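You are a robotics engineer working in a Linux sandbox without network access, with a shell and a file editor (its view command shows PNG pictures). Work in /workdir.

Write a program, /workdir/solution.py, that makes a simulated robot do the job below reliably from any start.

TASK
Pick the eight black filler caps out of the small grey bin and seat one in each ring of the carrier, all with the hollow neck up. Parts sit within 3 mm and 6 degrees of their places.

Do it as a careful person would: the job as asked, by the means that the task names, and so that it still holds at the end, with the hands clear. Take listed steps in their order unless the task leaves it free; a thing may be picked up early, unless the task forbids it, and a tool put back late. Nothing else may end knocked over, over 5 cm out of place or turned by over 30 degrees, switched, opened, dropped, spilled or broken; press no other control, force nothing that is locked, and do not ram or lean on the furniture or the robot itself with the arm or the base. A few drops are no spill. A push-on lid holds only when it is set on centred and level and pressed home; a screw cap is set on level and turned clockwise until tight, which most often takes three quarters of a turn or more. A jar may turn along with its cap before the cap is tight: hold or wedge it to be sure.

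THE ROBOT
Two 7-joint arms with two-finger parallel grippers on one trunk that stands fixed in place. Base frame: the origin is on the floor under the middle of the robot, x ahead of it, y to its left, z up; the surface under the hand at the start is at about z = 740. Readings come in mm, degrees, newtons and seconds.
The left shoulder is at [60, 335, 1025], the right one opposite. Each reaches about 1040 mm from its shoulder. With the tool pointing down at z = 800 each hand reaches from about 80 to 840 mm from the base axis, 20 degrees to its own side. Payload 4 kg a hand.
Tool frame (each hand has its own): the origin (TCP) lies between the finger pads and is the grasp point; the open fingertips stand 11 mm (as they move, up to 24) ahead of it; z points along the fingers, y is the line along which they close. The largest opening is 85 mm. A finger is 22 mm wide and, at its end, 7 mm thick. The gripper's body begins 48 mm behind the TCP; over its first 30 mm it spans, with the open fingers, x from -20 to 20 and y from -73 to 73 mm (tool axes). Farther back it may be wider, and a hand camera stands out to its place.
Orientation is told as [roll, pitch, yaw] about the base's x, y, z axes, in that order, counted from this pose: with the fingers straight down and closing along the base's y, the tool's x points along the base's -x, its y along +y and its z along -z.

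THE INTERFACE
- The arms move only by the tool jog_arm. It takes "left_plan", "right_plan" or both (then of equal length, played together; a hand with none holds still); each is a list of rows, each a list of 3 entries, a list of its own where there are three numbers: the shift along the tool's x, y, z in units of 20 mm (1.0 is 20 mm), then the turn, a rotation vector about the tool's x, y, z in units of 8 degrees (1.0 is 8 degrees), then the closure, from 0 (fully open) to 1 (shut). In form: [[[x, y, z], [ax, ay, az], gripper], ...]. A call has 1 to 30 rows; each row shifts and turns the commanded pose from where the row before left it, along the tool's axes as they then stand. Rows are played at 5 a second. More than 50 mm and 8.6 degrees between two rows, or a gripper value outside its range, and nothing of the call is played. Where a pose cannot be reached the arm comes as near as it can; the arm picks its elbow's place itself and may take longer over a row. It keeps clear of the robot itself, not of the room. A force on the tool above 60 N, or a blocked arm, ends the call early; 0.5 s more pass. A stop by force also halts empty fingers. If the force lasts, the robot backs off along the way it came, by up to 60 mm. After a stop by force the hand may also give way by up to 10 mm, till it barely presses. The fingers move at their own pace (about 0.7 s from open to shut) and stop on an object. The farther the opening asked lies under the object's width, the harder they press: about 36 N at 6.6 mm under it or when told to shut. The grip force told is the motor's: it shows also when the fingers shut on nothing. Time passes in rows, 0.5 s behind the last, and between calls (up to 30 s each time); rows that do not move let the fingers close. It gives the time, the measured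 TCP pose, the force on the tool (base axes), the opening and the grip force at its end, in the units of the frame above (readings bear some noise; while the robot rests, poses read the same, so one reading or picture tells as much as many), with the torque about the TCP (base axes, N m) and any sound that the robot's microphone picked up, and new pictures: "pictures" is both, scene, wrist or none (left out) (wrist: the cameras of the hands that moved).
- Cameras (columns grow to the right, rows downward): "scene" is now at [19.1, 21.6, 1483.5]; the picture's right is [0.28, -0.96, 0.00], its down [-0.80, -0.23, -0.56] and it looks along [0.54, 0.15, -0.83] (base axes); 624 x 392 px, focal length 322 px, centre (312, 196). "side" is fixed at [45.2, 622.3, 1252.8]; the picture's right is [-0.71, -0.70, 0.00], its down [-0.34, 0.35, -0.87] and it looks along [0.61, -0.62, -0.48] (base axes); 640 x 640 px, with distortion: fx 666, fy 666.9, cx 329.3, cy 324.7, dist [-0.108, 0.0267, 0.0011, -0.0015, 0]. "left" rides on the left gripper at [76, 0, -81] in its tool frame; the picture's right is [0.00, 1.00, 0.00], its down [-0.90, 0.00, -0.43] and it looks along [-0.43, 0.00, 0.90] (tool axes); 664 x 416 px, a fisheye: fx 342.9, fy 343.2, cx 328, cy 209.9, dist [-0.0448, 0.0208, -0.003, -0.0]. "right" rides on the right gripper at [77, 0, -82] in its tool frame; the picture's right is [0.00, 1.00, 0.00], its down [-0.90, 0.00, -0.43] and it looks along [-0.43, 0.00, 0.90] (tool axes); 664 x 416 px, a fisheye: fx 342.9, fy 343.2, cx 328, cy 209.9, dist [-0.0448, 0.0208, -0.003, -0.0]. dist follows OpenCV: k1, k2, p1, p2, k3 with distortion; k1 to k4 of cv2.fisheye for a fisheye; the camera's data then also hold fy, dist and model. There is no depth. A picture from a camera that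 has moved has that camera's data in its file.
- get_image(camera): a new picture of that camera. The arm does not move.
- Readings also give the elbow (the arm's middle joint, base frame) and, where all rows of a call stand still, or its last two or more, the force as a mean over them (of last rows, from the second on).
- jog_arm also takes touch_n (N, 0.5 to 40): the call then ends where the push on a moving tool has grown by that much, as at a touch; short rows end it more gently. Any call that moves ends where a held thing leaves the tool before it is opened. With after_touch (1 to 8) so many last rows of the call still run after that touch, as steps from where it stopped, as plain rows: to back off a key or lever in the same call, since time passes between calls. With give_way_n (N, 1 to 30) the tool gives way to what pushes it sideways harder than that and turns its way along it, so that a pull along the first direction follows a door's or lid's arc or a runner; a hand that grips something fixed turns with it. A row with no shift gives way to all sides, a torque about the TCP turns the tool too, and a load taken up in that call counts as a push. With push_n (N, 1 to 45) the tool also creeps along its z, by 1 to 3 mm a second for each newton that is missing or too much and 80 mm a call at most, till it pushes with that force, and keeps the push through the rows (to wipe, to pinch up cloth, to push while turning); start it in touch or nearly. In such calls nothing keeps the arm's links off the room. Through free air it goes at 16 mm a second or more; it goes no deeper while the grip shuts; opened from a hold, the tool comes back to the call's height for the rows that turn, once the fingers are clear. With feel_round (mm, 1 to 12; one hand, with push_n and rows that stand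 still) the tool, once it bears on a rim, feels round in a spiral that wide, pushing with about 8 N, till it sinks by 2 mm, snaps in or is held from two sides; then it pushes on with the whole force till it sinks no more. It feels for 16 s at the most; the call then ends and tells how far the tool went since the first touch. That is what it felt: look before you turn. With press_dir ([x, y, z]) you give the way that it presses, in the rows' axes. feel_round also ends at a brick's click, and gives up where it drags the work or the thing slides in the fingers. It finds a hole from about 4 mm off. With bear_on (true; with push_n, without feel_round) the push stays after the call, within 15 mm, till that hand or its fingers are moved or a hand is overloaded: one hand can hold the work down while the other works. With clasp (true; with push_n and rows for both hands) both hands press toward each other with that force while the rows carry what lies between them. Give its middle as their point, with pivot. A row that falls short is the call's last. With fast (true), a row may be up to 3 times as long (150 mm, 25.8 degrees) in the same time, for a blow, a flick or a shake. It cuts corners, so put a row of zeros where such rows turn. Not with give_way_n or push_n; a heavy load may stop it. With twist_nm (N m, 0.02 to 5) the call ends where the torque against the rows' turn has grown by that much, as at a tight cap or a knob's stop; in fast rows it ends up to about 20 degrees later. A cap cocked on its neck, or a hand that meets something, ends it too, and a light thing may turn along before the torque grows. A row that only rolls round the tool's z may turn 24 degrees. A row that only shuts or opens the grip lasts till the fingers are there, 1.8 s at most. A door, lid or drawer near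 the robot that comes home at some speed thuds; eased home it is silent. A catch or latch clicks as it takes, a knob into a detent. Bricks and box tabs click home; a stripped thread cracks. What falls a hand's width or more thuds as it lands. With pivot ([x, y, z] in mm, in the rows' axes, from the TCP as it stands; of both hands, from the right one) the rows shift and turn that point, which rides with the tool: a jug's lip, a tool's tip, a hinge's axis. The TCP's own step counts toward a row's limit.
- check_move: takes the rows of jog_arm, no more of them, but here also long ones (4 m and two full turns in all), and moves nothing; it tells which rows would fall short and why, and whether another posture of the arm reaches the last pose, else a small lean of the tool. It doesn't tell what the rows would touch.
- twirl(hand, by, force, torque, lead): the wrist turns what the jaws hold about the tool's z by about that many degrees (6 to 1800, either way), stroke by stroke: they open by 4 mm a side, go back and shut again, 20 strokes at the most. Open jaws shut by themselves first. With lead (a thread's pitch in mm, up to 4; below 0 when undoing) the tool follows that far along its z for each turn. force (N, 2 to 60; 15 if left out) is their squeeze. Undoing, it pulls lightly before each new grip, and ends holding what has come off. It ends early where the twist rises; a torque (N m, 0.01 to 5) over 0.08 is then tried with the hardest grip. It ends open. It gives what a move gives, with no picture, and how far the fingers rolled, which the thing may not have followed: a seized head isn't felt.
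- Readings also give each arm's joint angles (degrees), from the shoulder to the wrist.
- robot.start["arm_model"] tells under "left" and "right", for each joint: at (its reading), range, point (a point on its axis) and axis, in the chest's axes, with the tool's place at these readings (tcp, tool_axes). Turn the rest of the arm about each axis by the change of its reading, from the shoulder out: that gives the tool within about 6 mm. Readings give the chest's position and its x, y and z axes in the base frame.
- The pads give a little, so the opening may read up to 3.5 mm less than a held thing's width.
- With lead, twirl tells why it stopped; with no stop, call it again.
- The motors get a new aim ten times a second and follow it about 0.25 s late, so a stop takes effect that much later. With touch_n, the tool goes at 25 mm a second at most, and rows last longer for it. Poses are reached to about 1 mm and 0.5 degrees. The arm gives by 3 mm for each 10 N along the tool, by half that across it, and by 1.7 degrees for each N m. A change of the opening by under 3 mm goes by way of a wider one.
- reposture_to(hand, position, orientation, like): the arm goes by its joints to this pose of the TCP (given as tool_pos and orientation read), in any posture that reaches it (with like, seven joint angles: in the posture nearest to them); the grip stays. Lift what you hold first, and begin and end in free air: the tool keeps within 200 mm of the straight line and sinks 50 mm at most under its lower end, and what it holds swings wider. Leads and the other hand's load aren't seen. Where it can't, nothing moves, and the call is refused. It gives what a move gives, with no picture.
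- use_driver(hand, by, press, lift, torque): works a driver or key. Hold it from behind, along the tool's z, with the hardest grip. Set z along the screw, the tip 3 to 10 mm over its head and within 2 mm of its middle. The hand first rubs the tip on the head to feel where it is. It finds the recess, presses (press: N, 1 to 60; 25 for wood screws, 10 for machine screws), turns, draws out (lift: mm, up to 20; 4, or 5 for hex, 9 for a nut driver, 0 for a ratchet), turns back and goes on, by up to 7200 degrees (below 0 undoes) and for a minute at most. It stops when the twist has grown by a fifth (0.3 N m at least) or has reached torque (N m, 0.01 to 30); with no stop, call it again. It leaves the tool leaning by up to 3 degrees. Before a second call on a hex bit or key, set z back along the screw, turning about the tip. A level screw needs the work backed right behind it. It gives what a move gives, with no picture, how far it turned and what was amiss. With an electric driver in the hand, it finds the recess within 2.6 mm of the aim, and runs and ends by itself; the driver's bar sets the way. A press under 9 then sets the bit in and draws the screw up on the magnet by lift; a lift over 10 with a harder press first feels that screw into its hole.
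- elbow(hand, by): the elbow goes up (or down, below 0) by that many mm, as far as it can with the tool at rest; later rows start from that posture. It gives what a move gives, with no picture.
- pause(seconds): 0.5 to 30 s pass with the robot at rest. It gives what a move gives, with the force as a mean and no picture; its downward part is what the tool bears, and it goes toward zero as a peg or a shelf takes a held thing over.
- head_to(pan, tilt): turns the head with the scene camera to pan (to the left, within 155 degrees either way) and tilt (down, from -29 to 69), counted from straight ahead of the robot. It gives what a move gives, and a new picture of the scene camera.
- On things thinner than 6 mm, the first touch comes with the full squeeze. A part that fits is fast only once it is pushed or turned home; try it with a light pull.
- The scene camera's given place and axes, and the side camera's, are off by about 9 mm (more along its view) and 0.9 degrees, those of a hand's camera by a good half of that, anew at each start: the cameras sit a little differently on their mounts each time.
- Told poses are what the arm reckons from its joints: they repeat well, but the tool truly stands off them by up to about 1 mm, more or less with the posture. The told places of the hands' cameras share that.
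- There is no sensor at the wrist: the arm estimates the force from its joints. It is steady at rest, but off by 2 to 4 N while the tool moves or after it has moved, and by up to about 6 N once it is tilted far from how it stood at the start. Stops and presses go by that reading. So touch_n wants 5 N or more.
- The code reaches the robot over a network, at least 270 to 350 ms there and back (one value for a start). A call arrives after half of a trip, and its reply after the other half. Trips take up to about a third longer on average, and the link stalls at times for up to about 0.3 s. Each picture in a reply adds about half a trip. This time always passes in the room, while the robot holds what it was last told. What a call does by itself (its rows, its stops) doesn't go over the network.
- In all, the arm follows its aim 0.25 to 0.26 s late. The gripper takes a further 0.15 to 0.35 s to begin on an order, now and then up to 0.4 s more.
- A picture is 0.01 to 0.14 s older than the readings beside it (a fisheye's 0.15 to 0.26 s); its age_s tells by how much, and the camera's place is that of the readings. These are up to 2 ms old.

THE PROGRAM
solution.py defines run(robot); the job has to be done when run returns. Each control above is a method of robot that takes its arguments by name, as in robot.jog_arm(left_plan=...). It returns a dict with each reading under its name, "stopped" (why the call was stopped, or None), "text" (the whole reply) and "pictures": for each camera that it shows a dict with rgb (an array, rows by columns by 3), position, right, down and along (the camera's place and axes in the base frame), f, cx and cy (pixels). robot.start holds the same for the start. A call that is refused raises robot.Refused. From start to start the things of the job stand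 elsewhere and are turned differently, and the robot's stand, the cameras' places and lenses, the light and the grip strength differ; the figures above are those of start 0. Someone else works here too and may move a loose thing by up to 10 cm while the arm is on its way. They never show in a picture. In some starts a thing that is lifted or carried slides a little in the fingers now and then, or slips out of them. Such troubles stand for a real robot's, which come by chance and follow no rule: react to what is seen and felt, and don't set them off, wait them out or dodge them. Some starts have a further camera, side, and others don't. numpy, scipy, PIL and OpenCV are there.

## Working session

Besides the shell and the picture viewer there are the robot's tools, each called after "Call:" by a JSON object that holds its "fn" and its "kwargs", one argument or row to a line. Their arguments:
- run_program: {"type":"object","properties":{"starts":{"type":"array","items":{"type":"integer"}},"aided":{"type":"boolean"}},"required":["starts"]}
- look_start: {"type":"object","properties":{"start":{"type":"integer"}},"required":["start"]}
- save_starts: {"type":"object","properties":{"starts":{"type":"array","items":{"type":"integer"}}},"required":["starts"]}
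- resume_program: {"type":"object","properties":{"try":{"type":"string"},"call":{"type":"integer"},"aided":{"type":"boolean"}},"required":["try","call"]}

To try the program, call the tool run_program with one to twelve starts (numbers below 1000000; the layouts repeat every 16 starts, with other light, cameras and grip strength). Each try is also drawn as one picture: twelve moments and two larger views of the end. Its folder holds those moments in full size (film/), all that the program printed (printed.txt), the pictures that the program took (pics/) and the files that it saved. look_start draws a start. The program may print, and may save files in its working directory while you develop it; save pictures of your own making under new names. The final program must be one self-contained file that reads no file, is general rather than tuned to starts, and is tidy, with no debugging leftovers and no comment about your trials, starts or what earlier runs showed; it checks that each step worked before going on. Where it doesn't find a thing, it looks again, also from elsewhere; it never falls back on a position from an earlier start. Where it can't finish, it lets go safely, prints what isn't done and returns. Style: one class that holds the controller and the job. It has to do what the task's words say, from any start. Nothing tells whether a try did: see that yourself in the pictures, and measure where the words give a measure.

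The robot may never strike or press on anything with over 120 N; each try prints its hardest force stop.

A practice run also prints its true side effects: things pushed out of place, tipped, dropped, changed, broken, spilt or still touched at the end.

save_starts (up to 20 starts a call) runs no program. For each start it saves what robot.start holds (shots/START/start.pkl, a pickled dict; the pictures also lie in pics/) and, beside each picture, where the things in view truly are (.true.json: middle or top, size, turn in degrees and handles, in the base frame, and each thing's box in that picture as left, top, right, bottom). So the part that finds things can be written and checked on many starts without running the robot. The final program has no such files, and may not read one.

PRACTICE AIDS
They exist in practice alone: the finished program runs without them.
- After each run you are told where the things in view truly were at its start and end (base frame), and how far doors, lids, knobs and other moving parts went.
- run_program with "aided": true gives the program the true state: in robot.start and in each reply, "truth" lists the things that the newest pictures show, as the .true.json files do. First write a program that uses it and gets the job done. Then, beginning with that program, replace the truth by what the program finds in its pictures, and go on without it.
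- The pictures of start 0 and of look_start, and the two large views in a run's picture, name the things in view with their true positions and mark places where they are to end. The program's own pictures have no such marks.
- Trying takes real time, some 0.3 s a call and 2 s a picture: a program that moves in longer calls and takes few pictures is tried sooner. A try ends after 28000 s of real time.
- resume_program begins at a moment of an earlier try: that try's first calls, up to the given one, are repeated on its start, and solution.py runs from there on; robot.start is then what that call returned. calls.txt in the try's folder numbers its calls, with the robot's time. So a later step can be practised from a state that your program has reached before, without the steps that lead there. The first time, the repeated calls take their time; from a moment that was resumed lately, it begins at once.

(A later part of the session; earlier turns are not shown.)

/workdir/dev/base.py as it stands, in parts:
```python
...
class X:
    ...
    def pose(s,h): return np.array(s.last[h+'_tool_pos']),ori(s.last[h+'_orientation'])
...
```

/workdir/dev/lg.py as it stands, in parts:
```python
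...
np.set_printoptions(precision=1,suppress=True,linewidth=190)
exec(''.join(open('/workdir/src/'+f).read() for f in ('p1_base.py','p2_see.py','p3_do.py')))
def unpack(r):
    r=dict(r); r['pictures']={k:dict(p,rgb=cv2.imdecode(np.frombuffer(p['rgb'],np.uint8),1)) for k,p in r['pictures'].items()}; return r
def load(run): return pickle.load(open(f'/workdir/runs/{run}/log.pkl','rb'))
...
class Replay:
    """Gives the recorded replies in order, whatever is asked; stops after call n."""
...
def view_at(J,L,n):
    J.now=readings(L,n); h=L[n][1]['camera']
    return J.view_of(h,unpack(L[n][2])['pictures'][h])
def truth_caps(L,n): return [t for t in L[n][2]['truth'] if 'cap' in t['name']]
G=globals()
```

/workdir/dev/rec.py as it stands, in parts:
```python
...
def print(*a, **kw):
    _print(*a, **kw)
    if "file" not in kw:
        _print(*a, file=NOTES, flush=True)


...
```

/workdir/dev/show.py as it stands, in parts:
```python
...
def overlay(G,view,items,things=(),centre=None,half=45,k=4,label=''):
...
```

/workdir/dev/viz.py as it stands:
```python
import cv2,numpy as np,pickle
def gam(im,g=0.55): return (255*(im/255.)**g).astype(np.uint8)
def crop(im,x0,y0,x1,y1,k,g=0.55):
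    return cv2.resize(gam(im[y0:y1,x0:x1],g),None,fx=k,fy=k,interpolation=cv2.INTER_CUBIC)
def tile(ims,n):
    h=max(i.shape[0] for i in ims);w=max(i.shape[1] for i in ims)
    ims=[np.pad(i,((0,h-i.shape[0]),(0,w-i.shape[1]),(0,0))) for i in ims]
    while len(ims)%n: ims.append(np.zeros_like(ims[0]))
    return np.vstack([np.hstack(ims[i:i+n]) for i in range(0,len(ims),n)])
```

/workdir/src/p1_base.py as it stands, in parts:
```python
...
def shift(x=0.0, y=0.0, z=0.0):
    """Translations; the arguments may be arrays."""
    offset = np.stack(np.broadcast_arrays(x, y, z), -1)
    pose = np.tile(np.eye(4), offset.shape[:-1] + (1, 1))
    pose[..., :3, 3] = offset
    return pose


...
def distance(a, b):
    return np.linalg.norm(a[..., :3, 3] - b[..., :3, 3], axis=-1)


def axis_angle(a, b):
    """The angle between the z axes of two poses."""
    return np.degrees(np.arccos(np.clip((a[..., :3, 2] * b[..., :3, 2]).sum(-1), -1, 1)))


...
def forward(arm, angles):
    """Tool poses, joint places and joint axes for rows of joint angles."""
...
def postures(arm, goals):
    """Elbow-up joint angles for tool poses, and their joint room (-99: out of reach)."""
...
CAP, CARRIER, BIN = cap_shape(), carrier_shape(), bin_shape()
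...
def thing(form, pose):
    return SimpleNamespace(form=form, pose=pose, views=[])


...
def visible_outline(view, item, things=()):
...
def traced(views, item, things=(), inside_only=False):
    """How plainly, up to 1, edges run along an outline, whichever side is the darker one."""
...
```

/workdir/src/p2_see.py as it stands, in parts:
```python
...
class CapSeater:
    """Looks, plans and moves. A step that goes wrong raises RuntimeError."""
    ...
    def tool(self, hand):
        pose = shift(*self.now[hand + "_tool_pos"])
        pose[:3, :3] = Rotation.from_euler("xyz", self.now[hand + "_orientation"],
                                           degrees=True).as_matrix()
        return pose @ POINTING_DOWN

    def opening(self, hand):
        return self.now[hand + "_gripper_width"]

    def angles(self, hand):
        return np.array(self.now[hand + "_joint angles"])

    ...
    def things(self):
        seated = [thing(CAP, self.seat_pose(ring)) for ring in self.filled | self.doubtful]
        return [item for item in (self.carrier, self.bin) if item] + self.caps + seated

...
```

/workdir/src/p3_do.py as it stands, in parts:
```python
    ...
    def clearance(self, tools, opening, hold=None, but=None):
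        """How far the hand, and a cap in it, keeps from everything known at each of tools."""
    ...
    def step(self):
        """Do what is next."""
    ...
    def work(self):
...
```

```bash
cd /workdir && python3 -c "
import cv2,sys
sys.path.insert(0,'dev')
from viz import tile
import glob
ims=[cv2.imread(glob.glob(f'shots/{s}/pics/*scene.png')[0]) for s in (0,2,9,13)]
cv2.imwrite('v/a.png',tile(ims,2))"; grep -v "Looking from" runs/009_start27/notes.txt | sed -n '76,92p' | cut -c1-250
```

```text
[365s #182] survey: filled [0, 1, 2, 3, 4] doubtful [] table 740.6 carrier [562.3 234.9 740.6] bin [ 621.6 -159.7  740.6] caps [(877, -226, 757, 179), (710, -71, 763, 179), (406, 39, 758, 18)]
[365s #182] plan right 38.2 tilt 10 cost 0.7 [406.3  39.5 758. ]
[375s #186]   look_at err [0.1 0.7 0.9] tilt 162/180 2 views; caps 3
[375s #186] plan right 38.2 tilt -10 cost 0.6 [406.1  39.7 757.9]
[380s #190]   look_at err [0.  0.6 0.8] tilt 162/180 3 views; caps 3
[387s #192]   grasp right 40.0 F [0.9, 0.7, -0.3]
[389s #193] seat right
[397s #196]   HOLD 7.5 [-2.6  0.2  1. ] -18.7 traced [0.89] err [-0.7  0.9 -0.2] tilt 161/162
[397s #196] put_down right
[404s #200]   HOLD 7.4 [-2.5  0.2  0.9] -18.7 traced [0.96] err [0.1 0.9 0.4] tilt 180/177
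[408s #202]   release right F [-1.3, -2.7, 4.9] cap at [400.   30.4 757.2] carrier err [-0.1 -0.2]
[414s #206] plan right 38.2 tilt -10 cost 0.3 [400.3  29.5 758. ]
[419s #210]   look_at err [0.  0.2 0.9] tilt 162/180 2 views; caps 3
[419s #210] plan right 38.2 tilt -10 cost 0.3 [400.   29.2 757.9]
[424s #213]   look_at err [-0.1 -0.3  0.8] tilt 162/180 3 views; caps 3
[432s #215]   grasp right 40.3 F [0.5, -0.7, 0.1]
[434s #216] seat right
```

View /workdir/v/a.png

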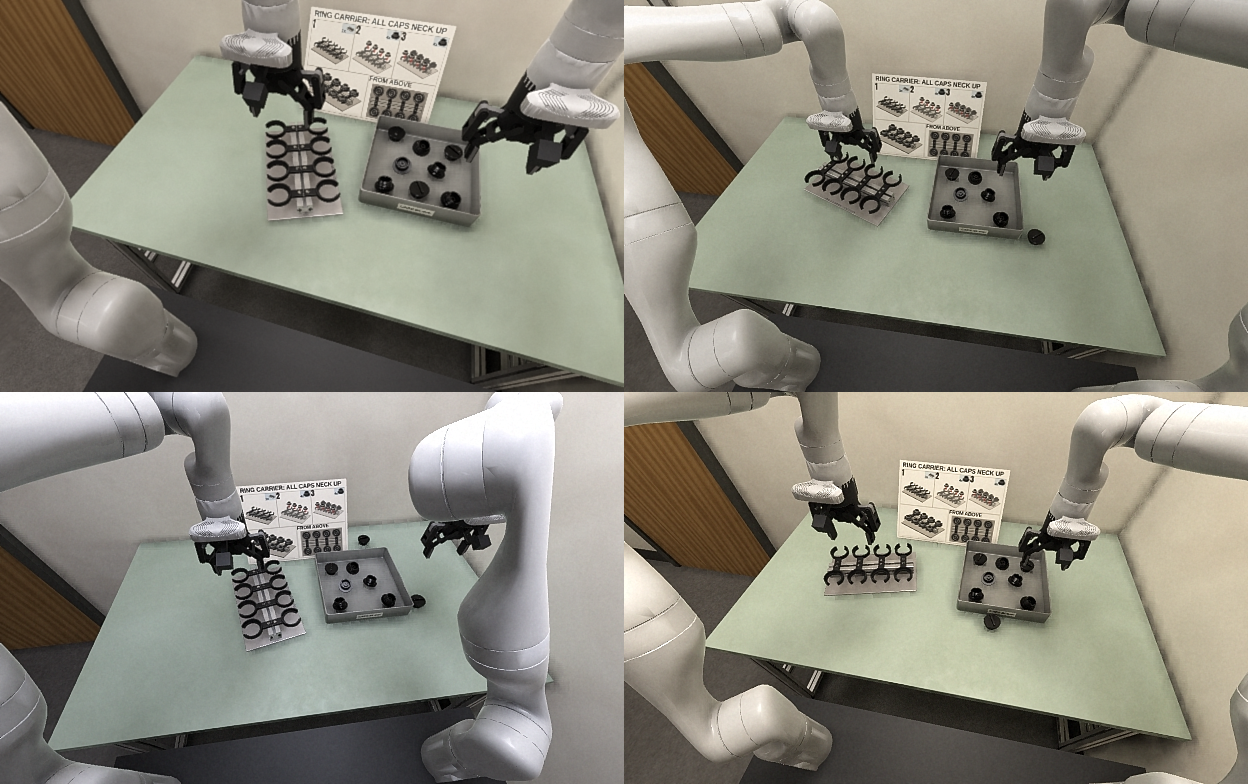

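View /workdir/runs/009_start27/film.png

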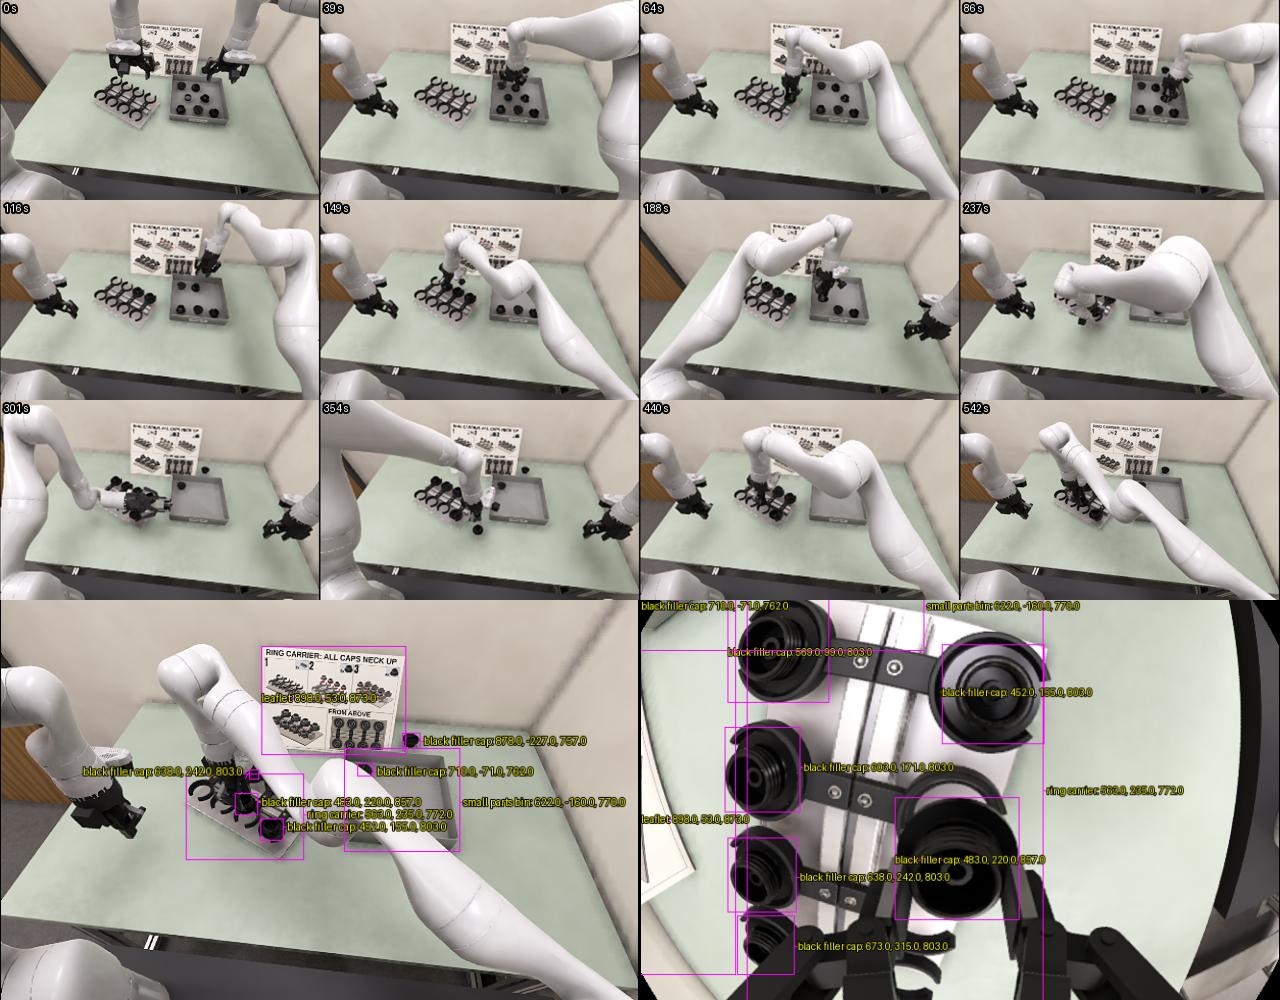

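```bash
cd /workdir && cat > dev/calls.py <<'EOF'
exec(open('/workdir/dev/lg.py').read())
np.set_printoptions(precision=0,suppress=True,linewidth=220)
L=load(sys.argv[1])
for n in range(int(sys.argv[2]),int(sys.argv[3])+1):
    name,kw,r=L[n]
    if name in('get_image','pause'): continue
    h=kw.get('hand') or ('left' if 'left_plan' in kw else 'right')
    if isinstance(r,str): print(n,name,h,'REFUSED',np.array(kw['position'])); continue
    print(n,name[:4],h[0],'rows',len(kw.get(h+'_plan',[])),'t%.1f'%r['t'],r[h+'_tool_pos'],np.array(r[h+'_orientation']),np.array(r[h+'_joint angles']),'w',r[h+'_gripper_width'],'F',r[h+'_force'],(r['stopped'] or '')[:40])
EOF
python3 dev/calls.py 009_start27 214 228;  python3 dev/calls.py 009_start27 172 177; grep -v "Looking from" runs/009_start27/notes.txt | sed -n '93,100p' | cut -c1-200
```

```text
214 jog_ r rows 12 t430.2 [397.0, 34.4, 783.3] [-8.  7. 89.] [  58.   44.    6.   95.    8.   42. -150.] w 51.1 F [-0.5, 0.0, -0.1] 
215 jog_ r rows 1 t432.3 [396.8, 34.6, 783.6] [-8.  7. 89.] [  58.   44.    6.   95.    8.   42. -150.] w 40.3 F [0.5, -0.7, 0.1] 
216 jog_ r rows 6 t434.3 [395.8, 34.1, 885.1] [-8.  7. 89.] [  58.   35.    7.   90.    8.   56. -147.] w 39.6 F [1.1, -0.3, -1.0] 
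217 repo r rows 0 t436.2 [411.9, 129.8, 899.8] [-5. -1. 84.] [  58.   41.    6.   75.    0.   61. -149.] w 39.6 F [-0.8, -2.3, -0.3] 
218 repo r rows 0 t438.4 [488.0, 224.7, 884.5] [  0. -10.  79.] [  50.   56.    1.   48.   -6.   68. -149.] w 39.6 F [-1.3, -1.0, -0.8] 
221 jog_ r rows 3 t442.4 [487.8, 229.1, 861.8] [-0.  4. 79.] [  53.   77.    6.    3.   -4.  103. -154.] w 39.6 F [-0.5, -0.3, -0.8] 
224 jog_ r rows 15 t448.6 [485.4, 228.1, 840.7] [-1.  4. 79.] [  59.   77.   66.   12.  -61.  101. -148.] w 39.6 F [1.4, 1.5, 3.8] 
225 jog_ r rows 2 t450.4 [484.1, 225.6, 870.4] [-1.  4. 79.] [  55.   77.   69.    2.  -66.  106. -153.] w 38.9 F [0.5, -1.0, -2.0] 
226 reposture_to right REFUSED [400.  36. 886.]
227 jog_ r rows 1 t452.2 [482.9, 224.2, 885.3] [-1.  4. 79.] [  55.   76.   68.    2.  -65.  107. -153.] w 38.9 F [-0.5, -0.2, -2.6] 
228 reposture_to right REFUSED [413. 144. 916.]
173 jog_ l rows 12 t349.4 [400.9, 36.0, 781.8] [-3.  8. 79.] [ 35.  38.  -3. 112.  -9.  25.  72.] w 51.1 F [-0.2, -0.5, -0.2] 
174 jog_ l rows 1 t351.3 [400.9, 36.0, 781.9] [-3.  8. 79.] [ 35.  38.  -3. 112.  -9.  25.  72.] w 39.2 F [-0.3, -0.5, -0.1] 
175 jog_ l rows 6 t353.4 [400.4, 36.2, 883.4] [-3.  8. 79.] [ 35.  26.  -2. 106.  -7.  42.  69.] w 0.0 F [0.2, -0.8, -0.6] 
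176 repo l rows 0 t354.4 [400.5, 36.1, 883.3] [-3.  8. 79.] [ 35.  26.  -2. 106.  -7.  42.  69.] w 0.0 F [-0.2, -0.7, -1.0] stopped (left hand): the held thing left
[440s #220]   HOLD 6.7 [-1.2  0.3  1.6] -18.7 traced [0.9] err [0.  0.9 0.5] tilt 161/162
   #221 jog_arm right hand out of reach, approached as far as the arm can: row 3 (row 3: joint 4 at its en
[444s #223]   HOLD 6.7 [-1.1  0.4  1.6] -18.7 traced [0.95] err [0.  0.3 0.3] tilt 175/174
[449s #224] put_down right
   #225 jog_arm right hand out of reach, approached as far as the arm can: row 2 (row 2: joint 4 at its en
   #226 REFUSED reposture_to it found no way there; nothing moved
Looking again: it found no way there; nothing moved.
   #228 REFUSED reposture_to it found no way there; nothing moved
```

```bash
cd /workdir && grep -h -i "HOLD \|RING\|put_down\|INSPECT\|gone\|plan none" /dev/null; for s in 16 18 20 21 22 23 24 25 27 28 29 35; do echo "== $s"; grep "HOLD\|RING\|put_down\|INSPECT\|gone\|plan none\|jog_arm stopped" runs/009_start$s/notes.txt | cut -c1-130; done
```

```text
== 16
[291s #142]   HOLD 3.0 [ 1.5 -0.1  1.8] -2.8 traced [0.9] err [-1.  -0.5 -0.6] tilt 177/179
[291s #142] put_down left
[298s #146]   HOLD 3.0 [ 1.6 -0.1  1.6] -2.8 traced [0.96] err [-0.9  0.8 -0.9] tilt 180/178
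[326s #160]   look_at gone
[350s #173]   HOLD 8.6 [-2.1 -0.  -1.8] -23.4 traced [0.93] err [-0.7  0.7  1.2] tilt 24/0
[373s #184]   HOLD 8.7 [-2.2 -0.  -1.7] -23.4 traced [0.94] err [-1.6  0.8  1.1] tilt 28/5
[394s #192]   HOLD 2.2 [-1.1  0.1 -1.4] 1.6 traced [0.96, 0.85] err [-0.4  0.4  0.1] tilt 73/74
[431s #206] put_down left
   #212 jog_arm stopped in row 4 (left hand): the force on the tool changed by as much as was asked; the c
[452s #216] INSPECT 5
[458s #220]   RING 5 amiss err [74.2 30.   0.8] tilt 180/180
[458s #220] INSPECT 6
[463s #224]   RING 6 amiss err [-47.5 118.9   0.7] tilt 180/180
[463s #224] INSPECT 7
[468s #228]   RING 7 amiss err [-47.2 118.6   0.6] tilt 180/180
[468s #228] plan none
[501s #240] INSPECT 1
[564s #261] INSPECT 1
== 18
[198s #89]   HOLD 3.8 [-2.2  0.  -2. ] 3.2 traced [0.87] err [-0.5 -0.6 -0.5] tilt 177/173
[198s #89] put_down left
[204s #92]   HOLD 3.8 [-2.  -0.1 -2.2] 3.3 traced [0.97] err [ 0.1  0.1 -0.7] tilt 180/176
[246s #112]   HOLD 5.0 [-0.6  0.1 -0.5] -16.8 traced [0.87] err [-0.2 -0.5  0.3] tilt 163/162
[249s #115]   HOLD 4.9 [-0.5  0.1 -0.5] -16.8 traced [0.9] err [ 0.2  0.5 -0.1] tilt 180/177
[563s #269] INSPECT 0
[568s #273] INSPECT 4
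[574s #277]   RING 4 amiss err [-28.1 -75.9   0. ] tilt 180/180
[574s #277] plan none
[583s #283] INSPECT 0
[595s #288] INSPECT 4
[601s #292]   RING 4 amiss err [-27.9 -75.9   0.1] tilt 180/180
[601s #292] plan none
[610s #298] INSPECT 0
[622s #303] INSPECT 4
[628s #307]   RING 4 amiss err [-28.1 -75.9  -0.1] tilt 180/180
[628s #307] plan none
== 20
== 21
[140s #66]   HOLD 4.5 [-1.3  0.  -2.2] -7.8 traced [0.76] err [-0.7  0.1 -0.2] tilt 172/178
[140s #66] put_down right
[148s #70]   HOLD 4.4 [-1.1  0.1 -2.2] -7.8 traced [0.9] err [0.3 0.8 0.6] tilt 180/175
   #72 jog_arm stopped in row 10 (right hand): the force on the tool changed by as much as was asked; the
   #211 jog_arm stopped in row 11 (left hand): the force on the tool changed by as much as was asked; the 
[426s #211] put_down left
[518s #259] plan none
[553s #271] INSPECT 1
[747s #329] INSPECT 1
== 22
[58s #22]   HOLD 2.5 [-1.2 -0.  -1.7] -1.8 traced [0.82] err [-1.1 -0.3 -0.1] tilt 178/178
[58s #22] put_down left
[63s #25]   HOLD 2.6 [-1.1  0.  -1.8] -1.8 traced [0.93] err [-0.9  0.2  0.6] tilt 180/179
   #27 jog_arm stopped in row 9 (left hand): the force on the tool changed by as much as was asked; the c
[99s #44]   HOLD 2.9 [-2.1  0.1 -1.2] -1.8 traced [0.9] err [-0.5 -2.1 -0.8] tilt 178/180
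[102s #47]   HOLD 2.8 [-2.  -0.  -1.2] -1.8 traced [0.88] err [-0.9 -1.4 -1.5] tilt 180/178
[210s #102]   look_at gone
[351s #174] INSPECT 6
[356s #178]   RING 6 amiss err [-15.8  78.    0.2] tilt 180/180
[356s #178] INSPECT 7
[360s #182]   RING 7 amiss err [-125.9  -25.9    0.2] tilt 180/180
[376s #190]   look_at gone
[536s #268] plan none
[603s #295]   HOLD 7.8 [-2.7 -0.   0. ] -20.7 traced [0.84] err [-0.   1.9 -0.8] tilt 159/162
[603s #295] put_down left
[607s #298]   HOLD 7.7 [-2.5  0.  -0.2] -20.7 traced [0.93] err [-0.1  1.2 -1.2] tilt 180/177
[638s #317]   HOLD 5.0 [-0.3 -0.1 -1.1] -15.2 traced [0.87] err [-0.6 -0.3  0.8] tilt 165/165
[642s #320]   HOLD 4.9 [-0.3 -0.  -1.1] -15.2 traced [0.79] err [-0.3 -0.7  0.1] tilt 180/178
[786s #357] INSPECT 0
[820s #362] INSPECT 5
== 23
== 24
[190s #93] put_down right
== 25
[497s #243] INSPECT 5
[502s #247] INSPECT 6
== 27
[317s #155] put_down left
   #161 jog_arm stopped in row 10 (left hand): the force on the tool changed by as much as was asked; the 
[397s #196]   HOLD 7.5 [-2.6  0.2  1. ] -18.7 traced [0.89] err [-0.7  0.9 -0.2] tilt 161/162
[397s #196] put_down right
[404s #200]   HOLD 7.4 [-2.5  0.2  0.9] -18.7 traced [0.96] err [0.1 0.9 0.4] tilt 180/177
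[440s #220]   HOLD 6.7 [-1.2  0.3  1.6] -18.7 traced [0.9] err [0.  0.9 0.5] tilt 161/162
[444s #223]   HOLD 6.7 [-1.1  0.4  1.6] -18.7 traced [0.95] err [0.  0.3 0.3] tilt 175/174
[449s #224] put_down right
[539s #317] put_down right
== 28
== 29
[137s #68] put_down left
   #74 jog_arm stopped in row 10 (left hand): the force on the tool changed by as much as was asked; the 
   #134 jog_arm stopped in row 11 (left hand): the force on the tool changed by as much as was asked; the 
[268s #134] put_down left
   #140 jog_arm stopped in row 10 (left hand): the force on the tool changed by as much as was asked; the 
[598s #295]   HOLD 7.2 [-2.3 -0.2 -0.7] -19.4 traced [0.85] err [ 1.3  1.4 -0.1] tilt 161/162
[598s #295] put_down left
[603s #299]   HOLD 7.1 [-2.1 -0.2 -0.8] -19.4 traced [0.9] err [1.4 0.1 0.1] tilt 180/177
   #301 jog_arm stopped in row 10 (left hand): the force on the tool changed by as much as was asked; the 
[613s #305] plan none
[701s #341]   HOLD 6.7 [-1.4 -0.2  0.7] -20.4 traced [0.81] err [ 1.7  1.2 -1. ] tilt 160/162
[701s #341] put_down left
[708s #345]   HOLD 6.5 [-1.2 -0.2  0.6] -20.4 traced [0.89] err [ 1.1  0.8 -1.3] tilt 180/178
[719s #351] plan none
[790s #378]   HOLD 7.6 [-0.6  0.  -2.6] -19.7 traced [0.83] err [ 0.2 -0.5  1.2] tilt 160/162
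[794s #381]   HOLD 7.6 [-0.6 -0.1 -2.6] -19.7 traced [0.92] err [ 0.6 -0.   0.9] tilt 180/178
[798s #382] put_down left
[805s #387]   HOLD 7.5 [-0.6 -0.  -2.5] -19.7 traced [0.93] err [ 0.3 -0.4  0.8] tilt 180/178
   #389 jog_arm stopped in row 10 (left hand): the force on the tool changed by as much as was asked; the 
[816s #393] plan none
[889s #421]   HOLD 5.8 [-0.4 -0.1 -0.8] -19.4 traced [0.83] err [ 0.2 -0.9  0.6] tilt 161/162
[892s #424]   HOLD 5.9 [-0.5 -0.1 -0.9] -19.4 traced [0.82] err [-0.2 -0.   1. ] tilt 180/178
[896s #425] put_down left
[904s #430]   HOLD 5.7 [-0.5 -0.1 -0.7] -19.4 traced [0.93] err [ 0.4 -0.6  1.1] tilt 180/178
[915s #436] plan none
== 35
[305s #117] put_down left
   #124 jog_arm stopped in row 10 (left hand): the force on the tool changed by as much as was asked; the 
[348s #143]   HOLD 4.9 [ 0.1 -0.   0.1] -19.2 traced [0.84] err [-0.3  0.9 -0.4] tilt 161/162
[351s #146]   HOLD 5.0 [0.1 0.1 0.1] -19.2 traced [0.9] err [-0.   1.1 -0.8] tilt 180/177
```

```bash
cd /workdir && for a in "21 204 212" "29 61 69" "29 127 135" "27 148 156" "35 110 118"; do set -- $a; echo "== $1"; python3 dev/calls.py 009_start$1 $2 $3; grep "#" runs/009_start$1/notes.txt | awk -v a=$2 -v b=$3 '{match($0,/#[0-9]+/); n=substr($0,RSTART+1,RLENGTH-1)+0; if(n>=a&&n<=b) print}' | cut -c1-140; done
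```

```text
== 21
204 jog_ l rows 6 t414.6 [400.3, 56.0, 884.1] [  -5.    8. -105.] [  41.   33.   -2.   94.    7.   61. -121.] w 39.2 F [0.3, 0.6, -2.1] 
205 repo l rows 0 t417.2 [536.0, 240.3, 884.7] [ -0. -10. -37.] [   8.   28.    1.  102.   -8.   41. -144.] w 39.2 F [1.0, -0.1, -1.3] 
208 jog_ l rows 2 t420.4 [535.4, 239.8, 852.1] [  0. -10. -37.] [   8.   31.    1.  105.   -9.   35. -143.] w 39.2 F [1.1, 0.2, -0.7] 
211 jog_ l rows 11 t425.8 [535.3, 239.2, 834.0] [ -0. -10. -37.] [   8.   33.    1.  106.  -10.   33. -142.] w 39.2 F [1.1, 0.4, 0.4] stopped in row 11 (left hand): the force
212 jog_ l rows 3 t427.2 [534.9, 239.5, 884.6] [ -0. -10. -37.] [   9.   28.    2.  103.   -9.   41. -144.] w 39.2 F [1.5, -0.4, -1.4] 
[415s #204] seat left
[418s #207]   hold 0.2 [ 0.1 -0.1  0.1] -0.0 traced [0.6] err [-0.7 -0.6 -0.6] tilt 180/162
[422s #210]   hold 0.1 [ 0.1  0.  -0.1] -0.0 traced [0.71] err [-0.  -0.2 -0.9] tilt 180/162
   #211 jog_arm stopped in row 11 (left hand): the force on the tool changed by as much as was asked; the 
[426s #211] put_down left
== 29
61 jog_ l rows 5 t126.0 [747.1, -107.7, 883.2] [-20.  19. 109.] [33. 62. -4. 41. 11. 51. 28.] w 39.3 F [-2.6, -4.2, -1.8] 
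62 repo l rows 0 t129.1 [701.2, 352.2, 885.1] [  0.  20. 149.] [ -8.  42.  -0.  78. -17.  45.  49.] w 39.3 F [-1.3, -1.2, 1.8] 
65 jog_ l rows 2 t132.2 [701.7, 352.1, 853.8] [  0.  20. 150.] [ -8.  45.  -1.  80. -18.  41.  50.] w 39.3 F [-2.2, -4.1, 0.5] 
68 jog_ l rows 11 t137.2 [702.1, 352.8, 832.7] [ -0.  20. 150.] [ -9.  47.  -2.  81. -18.  38.  52.] w 39.3 F [-2.4, -3.0, 3.1] 
69 jog_ l rows 3 t138.7 [701.4, 352.4, 881.9] [  0.  20. 149.] [ -9.  43.  -1.  78. -17.  44.  49.] w 39.3 F [-2.7, -1.3, -1.7] 
[126s #61] seat left
[130s #64]   hold 0.2 [-0.2  0.1 -0. ] -0.0 traced [0.73] err [ 0.6 -0.2  1.2] tilt 180/178
[134s #67]   hold 0.2 [-0.2  0.1  0.1] -0.0 traced [0.71] err [0.  0.2 1.3] tilt 180/178
[137s #68] put_down left
== 29
127 jog_ l rows 6 t254.4 [424.1, 34.4, 885.7] [ -2.   8. 140.] [ 45.  27.   7. 105.  -2.  41.   2.] w 36.4 F [-1.4, -2.2, -0.6] 
128 repo l rows 0 t259.3 [725.3, 274.4, 885.7] [   0.  -10. -106.] [  1.  61.   2.  36. -12.  86. -73.] w 36.4 F [-1.9, -2.7, -0.9] 
131 jog_ l rows 2 t262.5 [725.7, 274.4, 852.9] [  -0.  -10. -105.] [  1.  62.   2.  39. -12.  82. -73.] w 36.4 F [-2.5, -2.0, 0.7] 
134 jog_ l rows 11 t268.1 [725.7, 273.7, 833.2] [   0.  -10. -106.] [  1.  63.   2.  42. -12.  78. -72.] w 36.4 F [-2.5, -1.3, 0.8] stopped in row 11 (left hand): the force
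135 jog_ l rows 3 t269.7 [726.3, 274.3, 885.6] [   0.  -10. -106.] [  1.  61.   2.  36. -12.  85. -73.] w 36.4 F [-3.6, 0.0, -1.6] 
[254s #127] seat left
[261s #130]   hold 0.1 [-0.  -0.1 -0. ] -0.0 traced [0.75] err [-0.4 -0.6 -0.3] tilt 180/162
[264s #133]   hold 0.2 [-0.1 -0.1 -0.1] -0.0 traced [0.72] err [-0.1 -0.5  0.1] tilt 180/162
   #134 jog_arm stopped in row 11 (left hand): the force on the tool changed by as much as was asked; the 
[268s #134] put_down left
== 27
148 repo l rows 0 t304.9 [458.8, 198.2, 932.4] [ 52.  15. 139.] [-10.  44.  -2.  87. -38.  88.  72.] w 36.6 F [-0.9, -0.2, -0.9] 
149 repo l rows 0 t308.9 [558.2, 371.1, 884.0] [ 0. -0. 64.] [ -6.  35.  -2.  90.   2.  56. 119.] w 35.9 F [-0.4, -1.1, -0.4] 
152 jog_ l rows 2 t312.1 [557.9, 370.8, 852.0] [ 0. -0. 64.] [ -6.  37.  -2.  92.   2.  51. 119.] w 35.9 F [0.6, -1.9, 0.0] 
155 jog_ l rows 11 t317.2 [558.8, 371.1, 830.9] [ 0.  0. 64.] [ -6.  40.  -2.  92.   2.  48. 119.] w 35.9 F [-1.3, -0.2, 6.5] 
156 jog_ l rows 3 t318.7 [558.1, 371.6, 881.0] [ 0. -0. 64.] [ -6.  35.  -2.  90.   1.  55. 120.] w 35.9 F [-0.1, -0.8, -0.7] 
[310s #151]   hold 0.4 [0.3 0.  0.2] -0.0 traced [0.89] err [-0.1  0.8  2.9] tilt 180/180
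[314s #154]   hold 1.0 [0.8 0.  0.5] -0.0 traced [0.92] err [-0.4  0.1  2. ] tilt 180/180
[317s #155] put_down left
== 35
110 jog_ l rows 5 t294.1 [697.1, -157.4, 883.8] [-18.  14.  93.] [38. 62. -1. 37.  3. 58. 46.] w 37.3 F [0.7, 0.0, 0.2] 
111 repo l rows 0 t297.4 [633.5, 267.9, 885.0] [ -0.  20. 117.] [ -5.  39.  -2.  85. -22.  50.  80.] w 37.3 F [0.9, 0.7, -0.4] 
114 jog_ l rows 2 t300.5 [634.3, 268.3, 853.0] [  0.  20. 118.] [ -6.  42.  -3.  87. -24.  46.  82.] w 37.3 F [0.8, 0.0, 1.9] 
117 jog_ l rows 11 t305.4 [634.0, 267.8, 833.1] [ -0.  20. 118.] [ -6.  43.  -4.  88. -24.  42.  82.] w 36.7 F [0.1, -0.5, 6.4] 
118 jog_ l rows 3 t306.9 [633.8, 268.2, 881.5] [ -0.  20. 118.] [ -5.  39.  -2.  85. -22.  49.  79.] w 36.7 F [1.2, 1.0, -0.6] 
[294s #110] seat left
[299s #113]   hold 0.4 [0.3 0.1 0.3] -0.0 traced [0.66] err [ 0.5 -0.2  2.2] tilt 180/178
[302s #116]   hold 0.6 [0.3 0.2 0.4] -0.0 traced [0.66] err [ 0.2 -0.2  2.4] tilt 180/177
[305s #117] put_down left
```

```bash
cd /workdir && cat > dev/hv.py <<'EOF'
exec(open('/workdir/dev/lg.py').read())
# view holds: args run:n ...
ims=[]
for a in sys.argv[1:]:
    run,n=a.split(':'); n=int(n); L=load(run); M=pickle.load(open(f'runs/{run}/marks.pkl','rb'))
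    m=[m for m in M if m[0]==n][0]; J=CapSeater(SimpleNamespace(start=unpack(L[0][2]))); h=m[1]; J.mounts[h]=m[4]
    v=view_at(J,L,n); cap=thing(CAP,v.tool@m[3])
    t=min(truth_caps(L,n),key=lambda t:np.linalg.norm(np.array(t['centre'])-cap.pose[:3,3]))
    ims.append(show.overlay(G,v,[(cap,(0,255,0))],centre=cap.pose[:3,3],half=100,k=2,label=a[4:]+' %d'%t['tilt']))
cv2.imwrite('v/a.png',tile(ims,3))
EOF
python3 dev/hv.py 009_start21:207 009_start29:130 009_start27:151 009_start35:113 009_start21:66 009_start22:44
```

```text
(no output)
```

View /workdir/v/a.png

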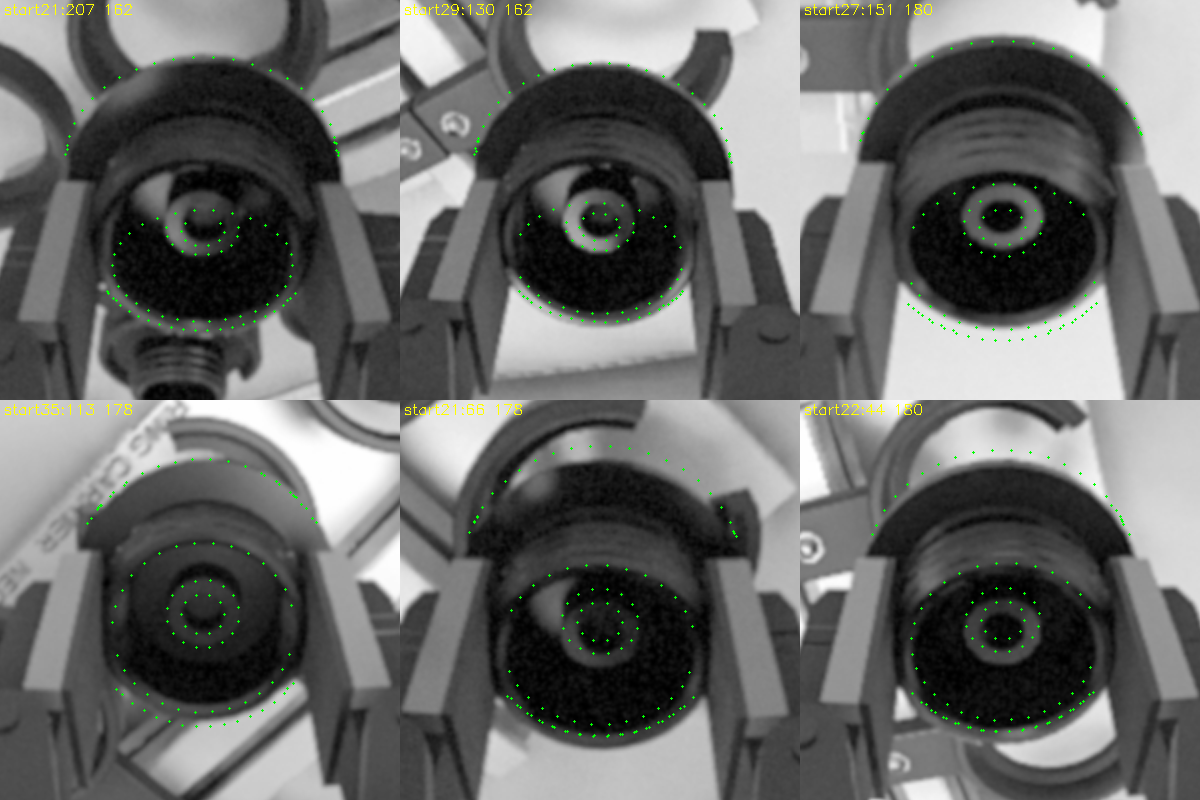

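```bash
cd /workdir && for a in "16 146 271" "29 296 352" "21 250 272" "22 262 290"; do set -- $a; echo "== $1"; awk -v a=$2 -v b=$3 '{if(match($0,/#[0-9]+/)) n=substr($0,RSTART+1,RLENGTH-1)+0; if(n>=a&&n<=b) print}' runs/009_start$1/notes.txt | grep -v "  hold\|  grasp\|  ring" | sed 's/table.*caps/caps/' | cut -c1-150; done
```

```text
== 16
[298s #146]   HOLD 3.0 [ 1.6 -0.1  1.6] -2.8 traced [0.96] err [-0.9  0.8 -0.9] tilt 180/178
[303s #148]   release left F [1.1, 0.8, 7.0] cap at [430.2 -30.  757.2] carrier err [0.6 0.8]
[309s #152] plan right 53.8 tilt 20 cost 5.9 [ 759.1 -196.2  762.4]
[322s #157]   look_at err [1.1 1.8 0.4] tilt 1/0 3 views; caps 2
[322s #157] plan right 53.8 tilt 20 cost 4.8 [ 759.1 -196.2  762.4]
[326s #160]   look_at gone
[329s #161] plan right 53.8 tilt 30 cost 9.2 [791.8 -25.1 762.7]
[334s #165]   look_at err [0.8 1.9 0.7] tilt 0/0 3 views; caps 1
[334s #165] plan right 53.8 tilt 30 cost 8.8 [791.8 -25.1 762.7]
[339s #168]   look_at err [0.8 1.9 0.7] tilt 0/0 3 views; caps 1
[348s #171] turn_over right
[350s #173]   HOLD 8.6 [-2.1 -0.  -1.8] -23.4 traced [0.93] err [-0.7  0.7  1.2] tilt 24/0
   #175 REFUSED reposture_to it found no way there; nothing moved
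Looking again: it found no way there; nothing moved.
[367s #182] survey: filled [0, 1, 2, 3, 4] doubtful [5] caps [(703, -133, 763, 179)]
[367s #182] turn_over right
[373s #184]   HOLD 8.7 [-2.2 -0.  -1.7] -23.4 traced [0.94] err [-1.6  0.8  1.1] tilt 28/5
[394s #192]   HOLD 2.2 [-1.1  0.1 -1.4] 1.6 traced [0.96, 0.85] err [-0.4  0.4  0.1] tilt 73/74
[401s #194]   release right F [2.5, -1.3, 1.2] cap at [419.6 -60.6 900.1] carrier err [0.5 0.7]
[412s #197] seat left
Looking again: no free way for the left hand.
Looking from where the left hand is: no free way for the left hand.
[431s #206] survey: filled [0, 1, 2, 3, 4] doubtful [5, 6, 7] caps []
[431s #206] put_down left
   #212 jog_arm stopped in row 4 (left hand): the force on the tool changed by as much as was asked; the c
[447s #212]   release left F [0.6, 0.6, 1.9] cap at [431.1 -31.9 790.8] carrier err [-0.5  2.8]
[452s #216] INSPECT 5
[458s #220]   RING 5 amiss err [74.2 30.   0.8] tilt 180/180
[458s #220] INSPECT 6
[463s #224]   RING 6 amiss err [-47.5 118.9   0.7] tilt 180/180
[463s #224] INSPECT 7
[468s #228]   RING 7 amiss err [-47.2 118.6   0.6] tilt 180/180
[468s #228] plan none
Looking again: no loose cap is found within reach.
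[501s #240] survey: filled [0, 2, 3, 4] doubtful [1] caps [(702, -134, 761, 179), (417, -58, 756, 18), (433, -28, 762, 113)]
[501s #240] INSPECT 1
[521s #245] plan left 38.2 tilt 10 cost 0.6 [417.3 -58.8 756.7]
Looking again: the carrier or the bin is not where it was.
[564s #261] survey: filled [0, 2, 3, 4] doubtful [1] caps [(702, -134, 762, 179), (417, -58, 757, 18), (434, -27, 762, 113)]
[564s #261] INSPECT 1
[582s #266] plan left 38.2 tilt 10 cost 0.6 [417.3 -58.7 757.1]
Looking again: the carrier or the bin is not where it was.
Not done: 3 rings are not seen to hold a cap.
end: t 593.1 calls 271 cpu 84 filled 5
== 29
[603s #299]   HOLD 7.1 [-2.1 -0.2 -0.8] -19.4 traced [0.9] err [1.4 0.1 0.1] tilt 180/177
   #301 jog_arm stopped in row 10 (left hand): the force on the tool changed by as much as was asked; the 
[609s #301]   release left F [-3.2, -2.9, 0.7] cap at [429.9   0.1 757.6] carrier err [ 0.7 -0.1]
[613s #305] plan none
Looking again: no loose cap is found within reach.
[650s #317] survey: filled [0, 1, 2, 3, 4, 5, 7] doubtful [] caps [(429, -1, 756, 18)]
[650s #317] plan left 38.2 tilt 0 cost 1.0 [429.9  -1.2 756.9]
[667s #322]   look_at err [ 0.5  0.3 -0.1] tilt 162/180 3 views; caps 1
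[667s #322] plan left 38.2 tilt -10 cost 0.7 [429.5  -0.7 756.9]
[676s #326]   look_at err [ 0.5 -0.1  0. ] tilt 162/180 3 views; caps 1
[678s #327] plan left 38.2 tilt -10 cost 0.4 [429.5  -1.1 757. ]
[683s #331]   look_at err [ 0.7 -0.3 -0.2] tilt 162/180 3 views; caps 1
[683s #331] plan left 38.2 tilt -10 cost 0.3 [429.7  -1.3 756.8]
[688s #334]   look_at err [ 0.7 -0.2 -0.4] tilt 162/180 3 views; caps 1
[696s #337] seat left
[701s #341]   HOLD 6.7 [-1.4 -0.2  0.7] -20.4 traced [0.81] err [ 1.7  1.2 -1. ] tilt 160/162
[701s #341] put_down left
[708s #345]   HOLD 6.5 [-1.2 -0.2  0.6] -20.4 traced [0.89] err [ 1.1  0.8 -1.3] tilt 180/178
[713s #347]   release left F [-3.6, -0.1, 4.3] cap at [429.8  -1.3 756.7] carrier err [ 1.1 -0.1]
[719s #351] plan none
Looking again: no loose cap is found within reach.
== 21
[514s #255]   release left F [1.2, 0.0, 1.5] cap at [536.1 239.3 803.6] carrier err [ 0.6 -0.3]
[518s #259] plan none
Looking again: no loose cap is found within reach.
[553s #271] survey: filled [0, 2, 3, 5, 6, 7] doubtful [1] caps [(400, 58, 757, 18)]
[553s #271] INSPECT 1
== 22
[532s #264]   release left F [-0.2, 1.9, 5.2] cap at [522.1 268.7 803.8] carrier err [-0.7 -0.2]
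[536s #268] plan none
Looking again: no loose cap is found within reach.
[567s #280] survey: filled [0, 1, 2, 3, 5, 6, 7] doubtful [] caps [(431, 58, 757, 18)]
[567s #280] plan left 38.2 tilt 10 cost 0.8 [431.9  58.2 757.6]
[585s #285]   look_at err [ 0.3 -0.9  0.5] tilt 162/180 3 views; caps 1
[585s #285] plan left 38.2 tilt -10 cost 0.4 [431.3  58.1 757.5]
[591s #289]   look_at err [ 0.1 -0.6  0.6] tilt 162/180 3 views; caps 1
```

```bash
cd /workdir && cp -r src src_009 && cat > dev/snap.py <<'EOF'
# replay a run with the sources in DIR and pickle the job's state at each trouble
import sys
D=sys.argv[1]
exec(open('/workdir/dev/lg.py').read().replace("/workdir/src/",f"/workdir/{D}/"))
def state(J):
    d={k:v for k,v in vars(J).items() if k!='robot'}
    return d
class P(pickle.Pickler):
    def persistent_id(s,o):
        for k in ('CAP','CARRIER','BIN','NECK','FLANGE','RIB'):
            if o is G[k]: return k
for run in sys.argv[2:]:
    L=load(run); R=Replay(L,9999); J=CapSeater(R); step=J.step
    def wrapped():
        try: step()
        except (RuntimeError,R.Refused) as e:
            import traceback
            tb=e.__traceback__; loc={}
            while tb:
                if tb.tb_frame.f_code.co_name=='travel': loc={k:tb.tb_frame.f_locals[k] for k in ('hand','goal')}
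                tb=tb.tb_next
            P(open(f'/tmp/snap_{run}_{R.i}.pkl','wb')).dump((state(J),loc)); print(run,R.i,e,flush=True); raise
    J.step=wrapped
    try: J.work()
    except Stop as e: print('stop',e)
EOF
cat >> dev/lg.py <<'EOF'
class U(pickle.Unpickler):
    def persistent_load(s,k): return G[k]
def snap(run,n):
    d,loc=U(open(f'/tmp/snap_{run}_{n}.pkl','rb')).load(); L=load(run)
    J=CapSeater(SimpleNamespace(start=unpack(L[0][2]))); vars(J).update(d); return J,L,loc
EOF
(python3 dev/snap.py src_009 009_start16 009_start25 > /tmp/s1.txt 2>&1 &) ; python3 dev/snap.py src_009 009_start18 009_start27 > /tmp/s2.txt 2>&1; sleep 20; cat /tmp/s1.txt /tmp/s2.txt | grep -v "^Looking"
```

```text
009_start16 175 it found no way there; nothing moved
009_start16 197 no free way for the left hand
009_start16 228 no loose cap is found within reach
009_start16 249 the carrier or the bin is not where it was
009_start16 270 the carrier or the bin is not where it was
Not done: 3 rings are not seen to hold a cap.
009_start25 206 no free way for the right hand
Done: all caps are seen to sit in their rings.
009_start18 19 a cap slipped out of the left hand
009_start18 234 it found no way there; nothing moved
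009_start18 277 no loose cap is found within reach
009_start18 292 no loose cap is found within reach
009_start18 307 no loose cap is found within reach
Not done: 1 rings are not seen to hold a cap.
009_start27 175 a cap slipped out of the left hand
009_start27 226 it found no way there; nothing moved
009_start27 257 the carrier and the bin are not found
009_start27 287 the carrier and the bin are not found
009_start27 317 the carrier and the bin are not found
In clearing the right hand away: it found no way there; nothing moved.
In clearing the right hand away: it found no way there; nothing moved.
Not done: 3 rings are not seen to hold a cap.
```

```bash
cd /workdir && cat > /tmp/t.py <<'EOF'
exec(open('/workdir/dev/lg.py').read())
np.set_printoptions(precision=0,suppress=True,linewidth=220)
for run,n in (('009_start16',197),('009_start25',206)):
    J,L,loc=snap(run,n); h=loc['hand']; A=J.arms[h]; q1=postures(A,loc['goal'][None])[0][0]; q0=J.angles(h)
    T=forward(A,np.linspace(q0,q1,17))[0]
    print(run,h,q0,q1,T[0,:3,3],T[-1,:3,3],'held',list(J.held)); print(' z',T[:,2,3]); print(' gaps',J.clearance(T,J.opening(h),J.held.get(h)))
ims=[]
J,L,_=snap('009_start16',249); v=J.views[-1]
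for it in (J.carrier,J.bin): print(len(visible_outline(v,it,J.things()).points),distance(v.pose,it.pose),traced([v],it,J.things()),it.pose[:3,3])
ims.append(show.overlay(G,v,[(J.carrier,(0,255,0)),(J.bin,(0,0,255))],J.things(),k=1))
J,L,_=snap('009_start18',277); print([(c.pose[:3,3],axis_angle(c.pose,shift())) for c in J.caps],J.filled,J.doubtful,len(J.views))
print([(t['centre'],t['tilt']) for t in truth_caps(L,276)])
for v in J.views[:3]: ims.append(show.overlay(G,v,[(c,(0,255,0)) for c in J.caps],J.things(),k=1))
cv2.imwrite('v/a.png',tile(ims,2))
EOF
python3 /tmp/t.py; grep survey runs/009_start18/notes.txt | sed 's/table.*caps/caps/' | cut -c1-220; python3 dev/calls.py 009_start18 16 19
```

```text
[21s #6] survey: filled [] doubtful [] caps [(621, -9, 763, 18), (534, -149, 762, 17), (628, -106, 762, 18), (841, -142, 758, 179), (709, 29, 763, 179), (481, -256, 757, 179), (706, -58, 762, 18), (538, 28, 762, 18)]
[70s #25] survey: filled [] doubtful [] caps [(534, -148, 762, 18), (628, -106, 762, 18), (842, -142, 757, 179), (709, 29, 762, 179), (481, -256, 757, 179), (706, -58, 762, 18), (774, 345, 757, 18), (537, 27, 762, 18)]
[499s #240] survey: filled [1, 2, 3, 6, 7] doubtful [0, 4] caps [(774, 346, 757, 18)]
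[583s #283] survey: filled [1, 2, 3, 5, 6, 7] doubtful [0, 4] caps [(773, 346, 757, 18)]
[610s #298] survey: filled [1, 2, 3, 5, 6, 7] doubtful [0, 4] caps [(774, 346, 757, 18)]
16 jog_ l rows 1 t52.9 [615.0, -7.4, 789.2] [  4.   8. 172.] [ 31.  54.   0.  70.  -0.  47. -22.] w 38.0 F [-1.0, -0.7, 0.6] 
17 jog_ l rows 5 t54.8 [614.7, -7.9, 884.5] [  4.   8. 172.] [ 31.  48.   0.  64.  -0.  59. -22.] w 38.0 F [-0.2, 0.5, 0.6] 
18 repo l rows 0 t57.0 [634.5, 227.8, 899.6] [   5.   -2. -141.] [  7.  42.  -0.  72.  -5.  63. -44.] w 38.0 F [-1.1, -0.7, -0.8] 
19 repo l rows 0 t59.8 [712.9, 459.2, 885.0] [  0. -10. -96.] [-16.  62.   1.  34. -10.  88. -67.] w 0.0 F [0.5, 0.8, -1.5] stopped (left hand): the held thing leftTraceback (most recent call last):
  File "/tmp/t.py", line 4, in <module>
    J,L,loc=snap(run,n); h=loc['hand']; A=J.arms[h]; q1=postures(A,loc['goal'][None])[0][0]; q0=J.angles(h)
            ~~~~^^^^^^^
  File "<string>", line 42, in snap
AttributeError: Can't get attribute 'wrapped' on <module '__main__' from '/tmp/t.py'>
```

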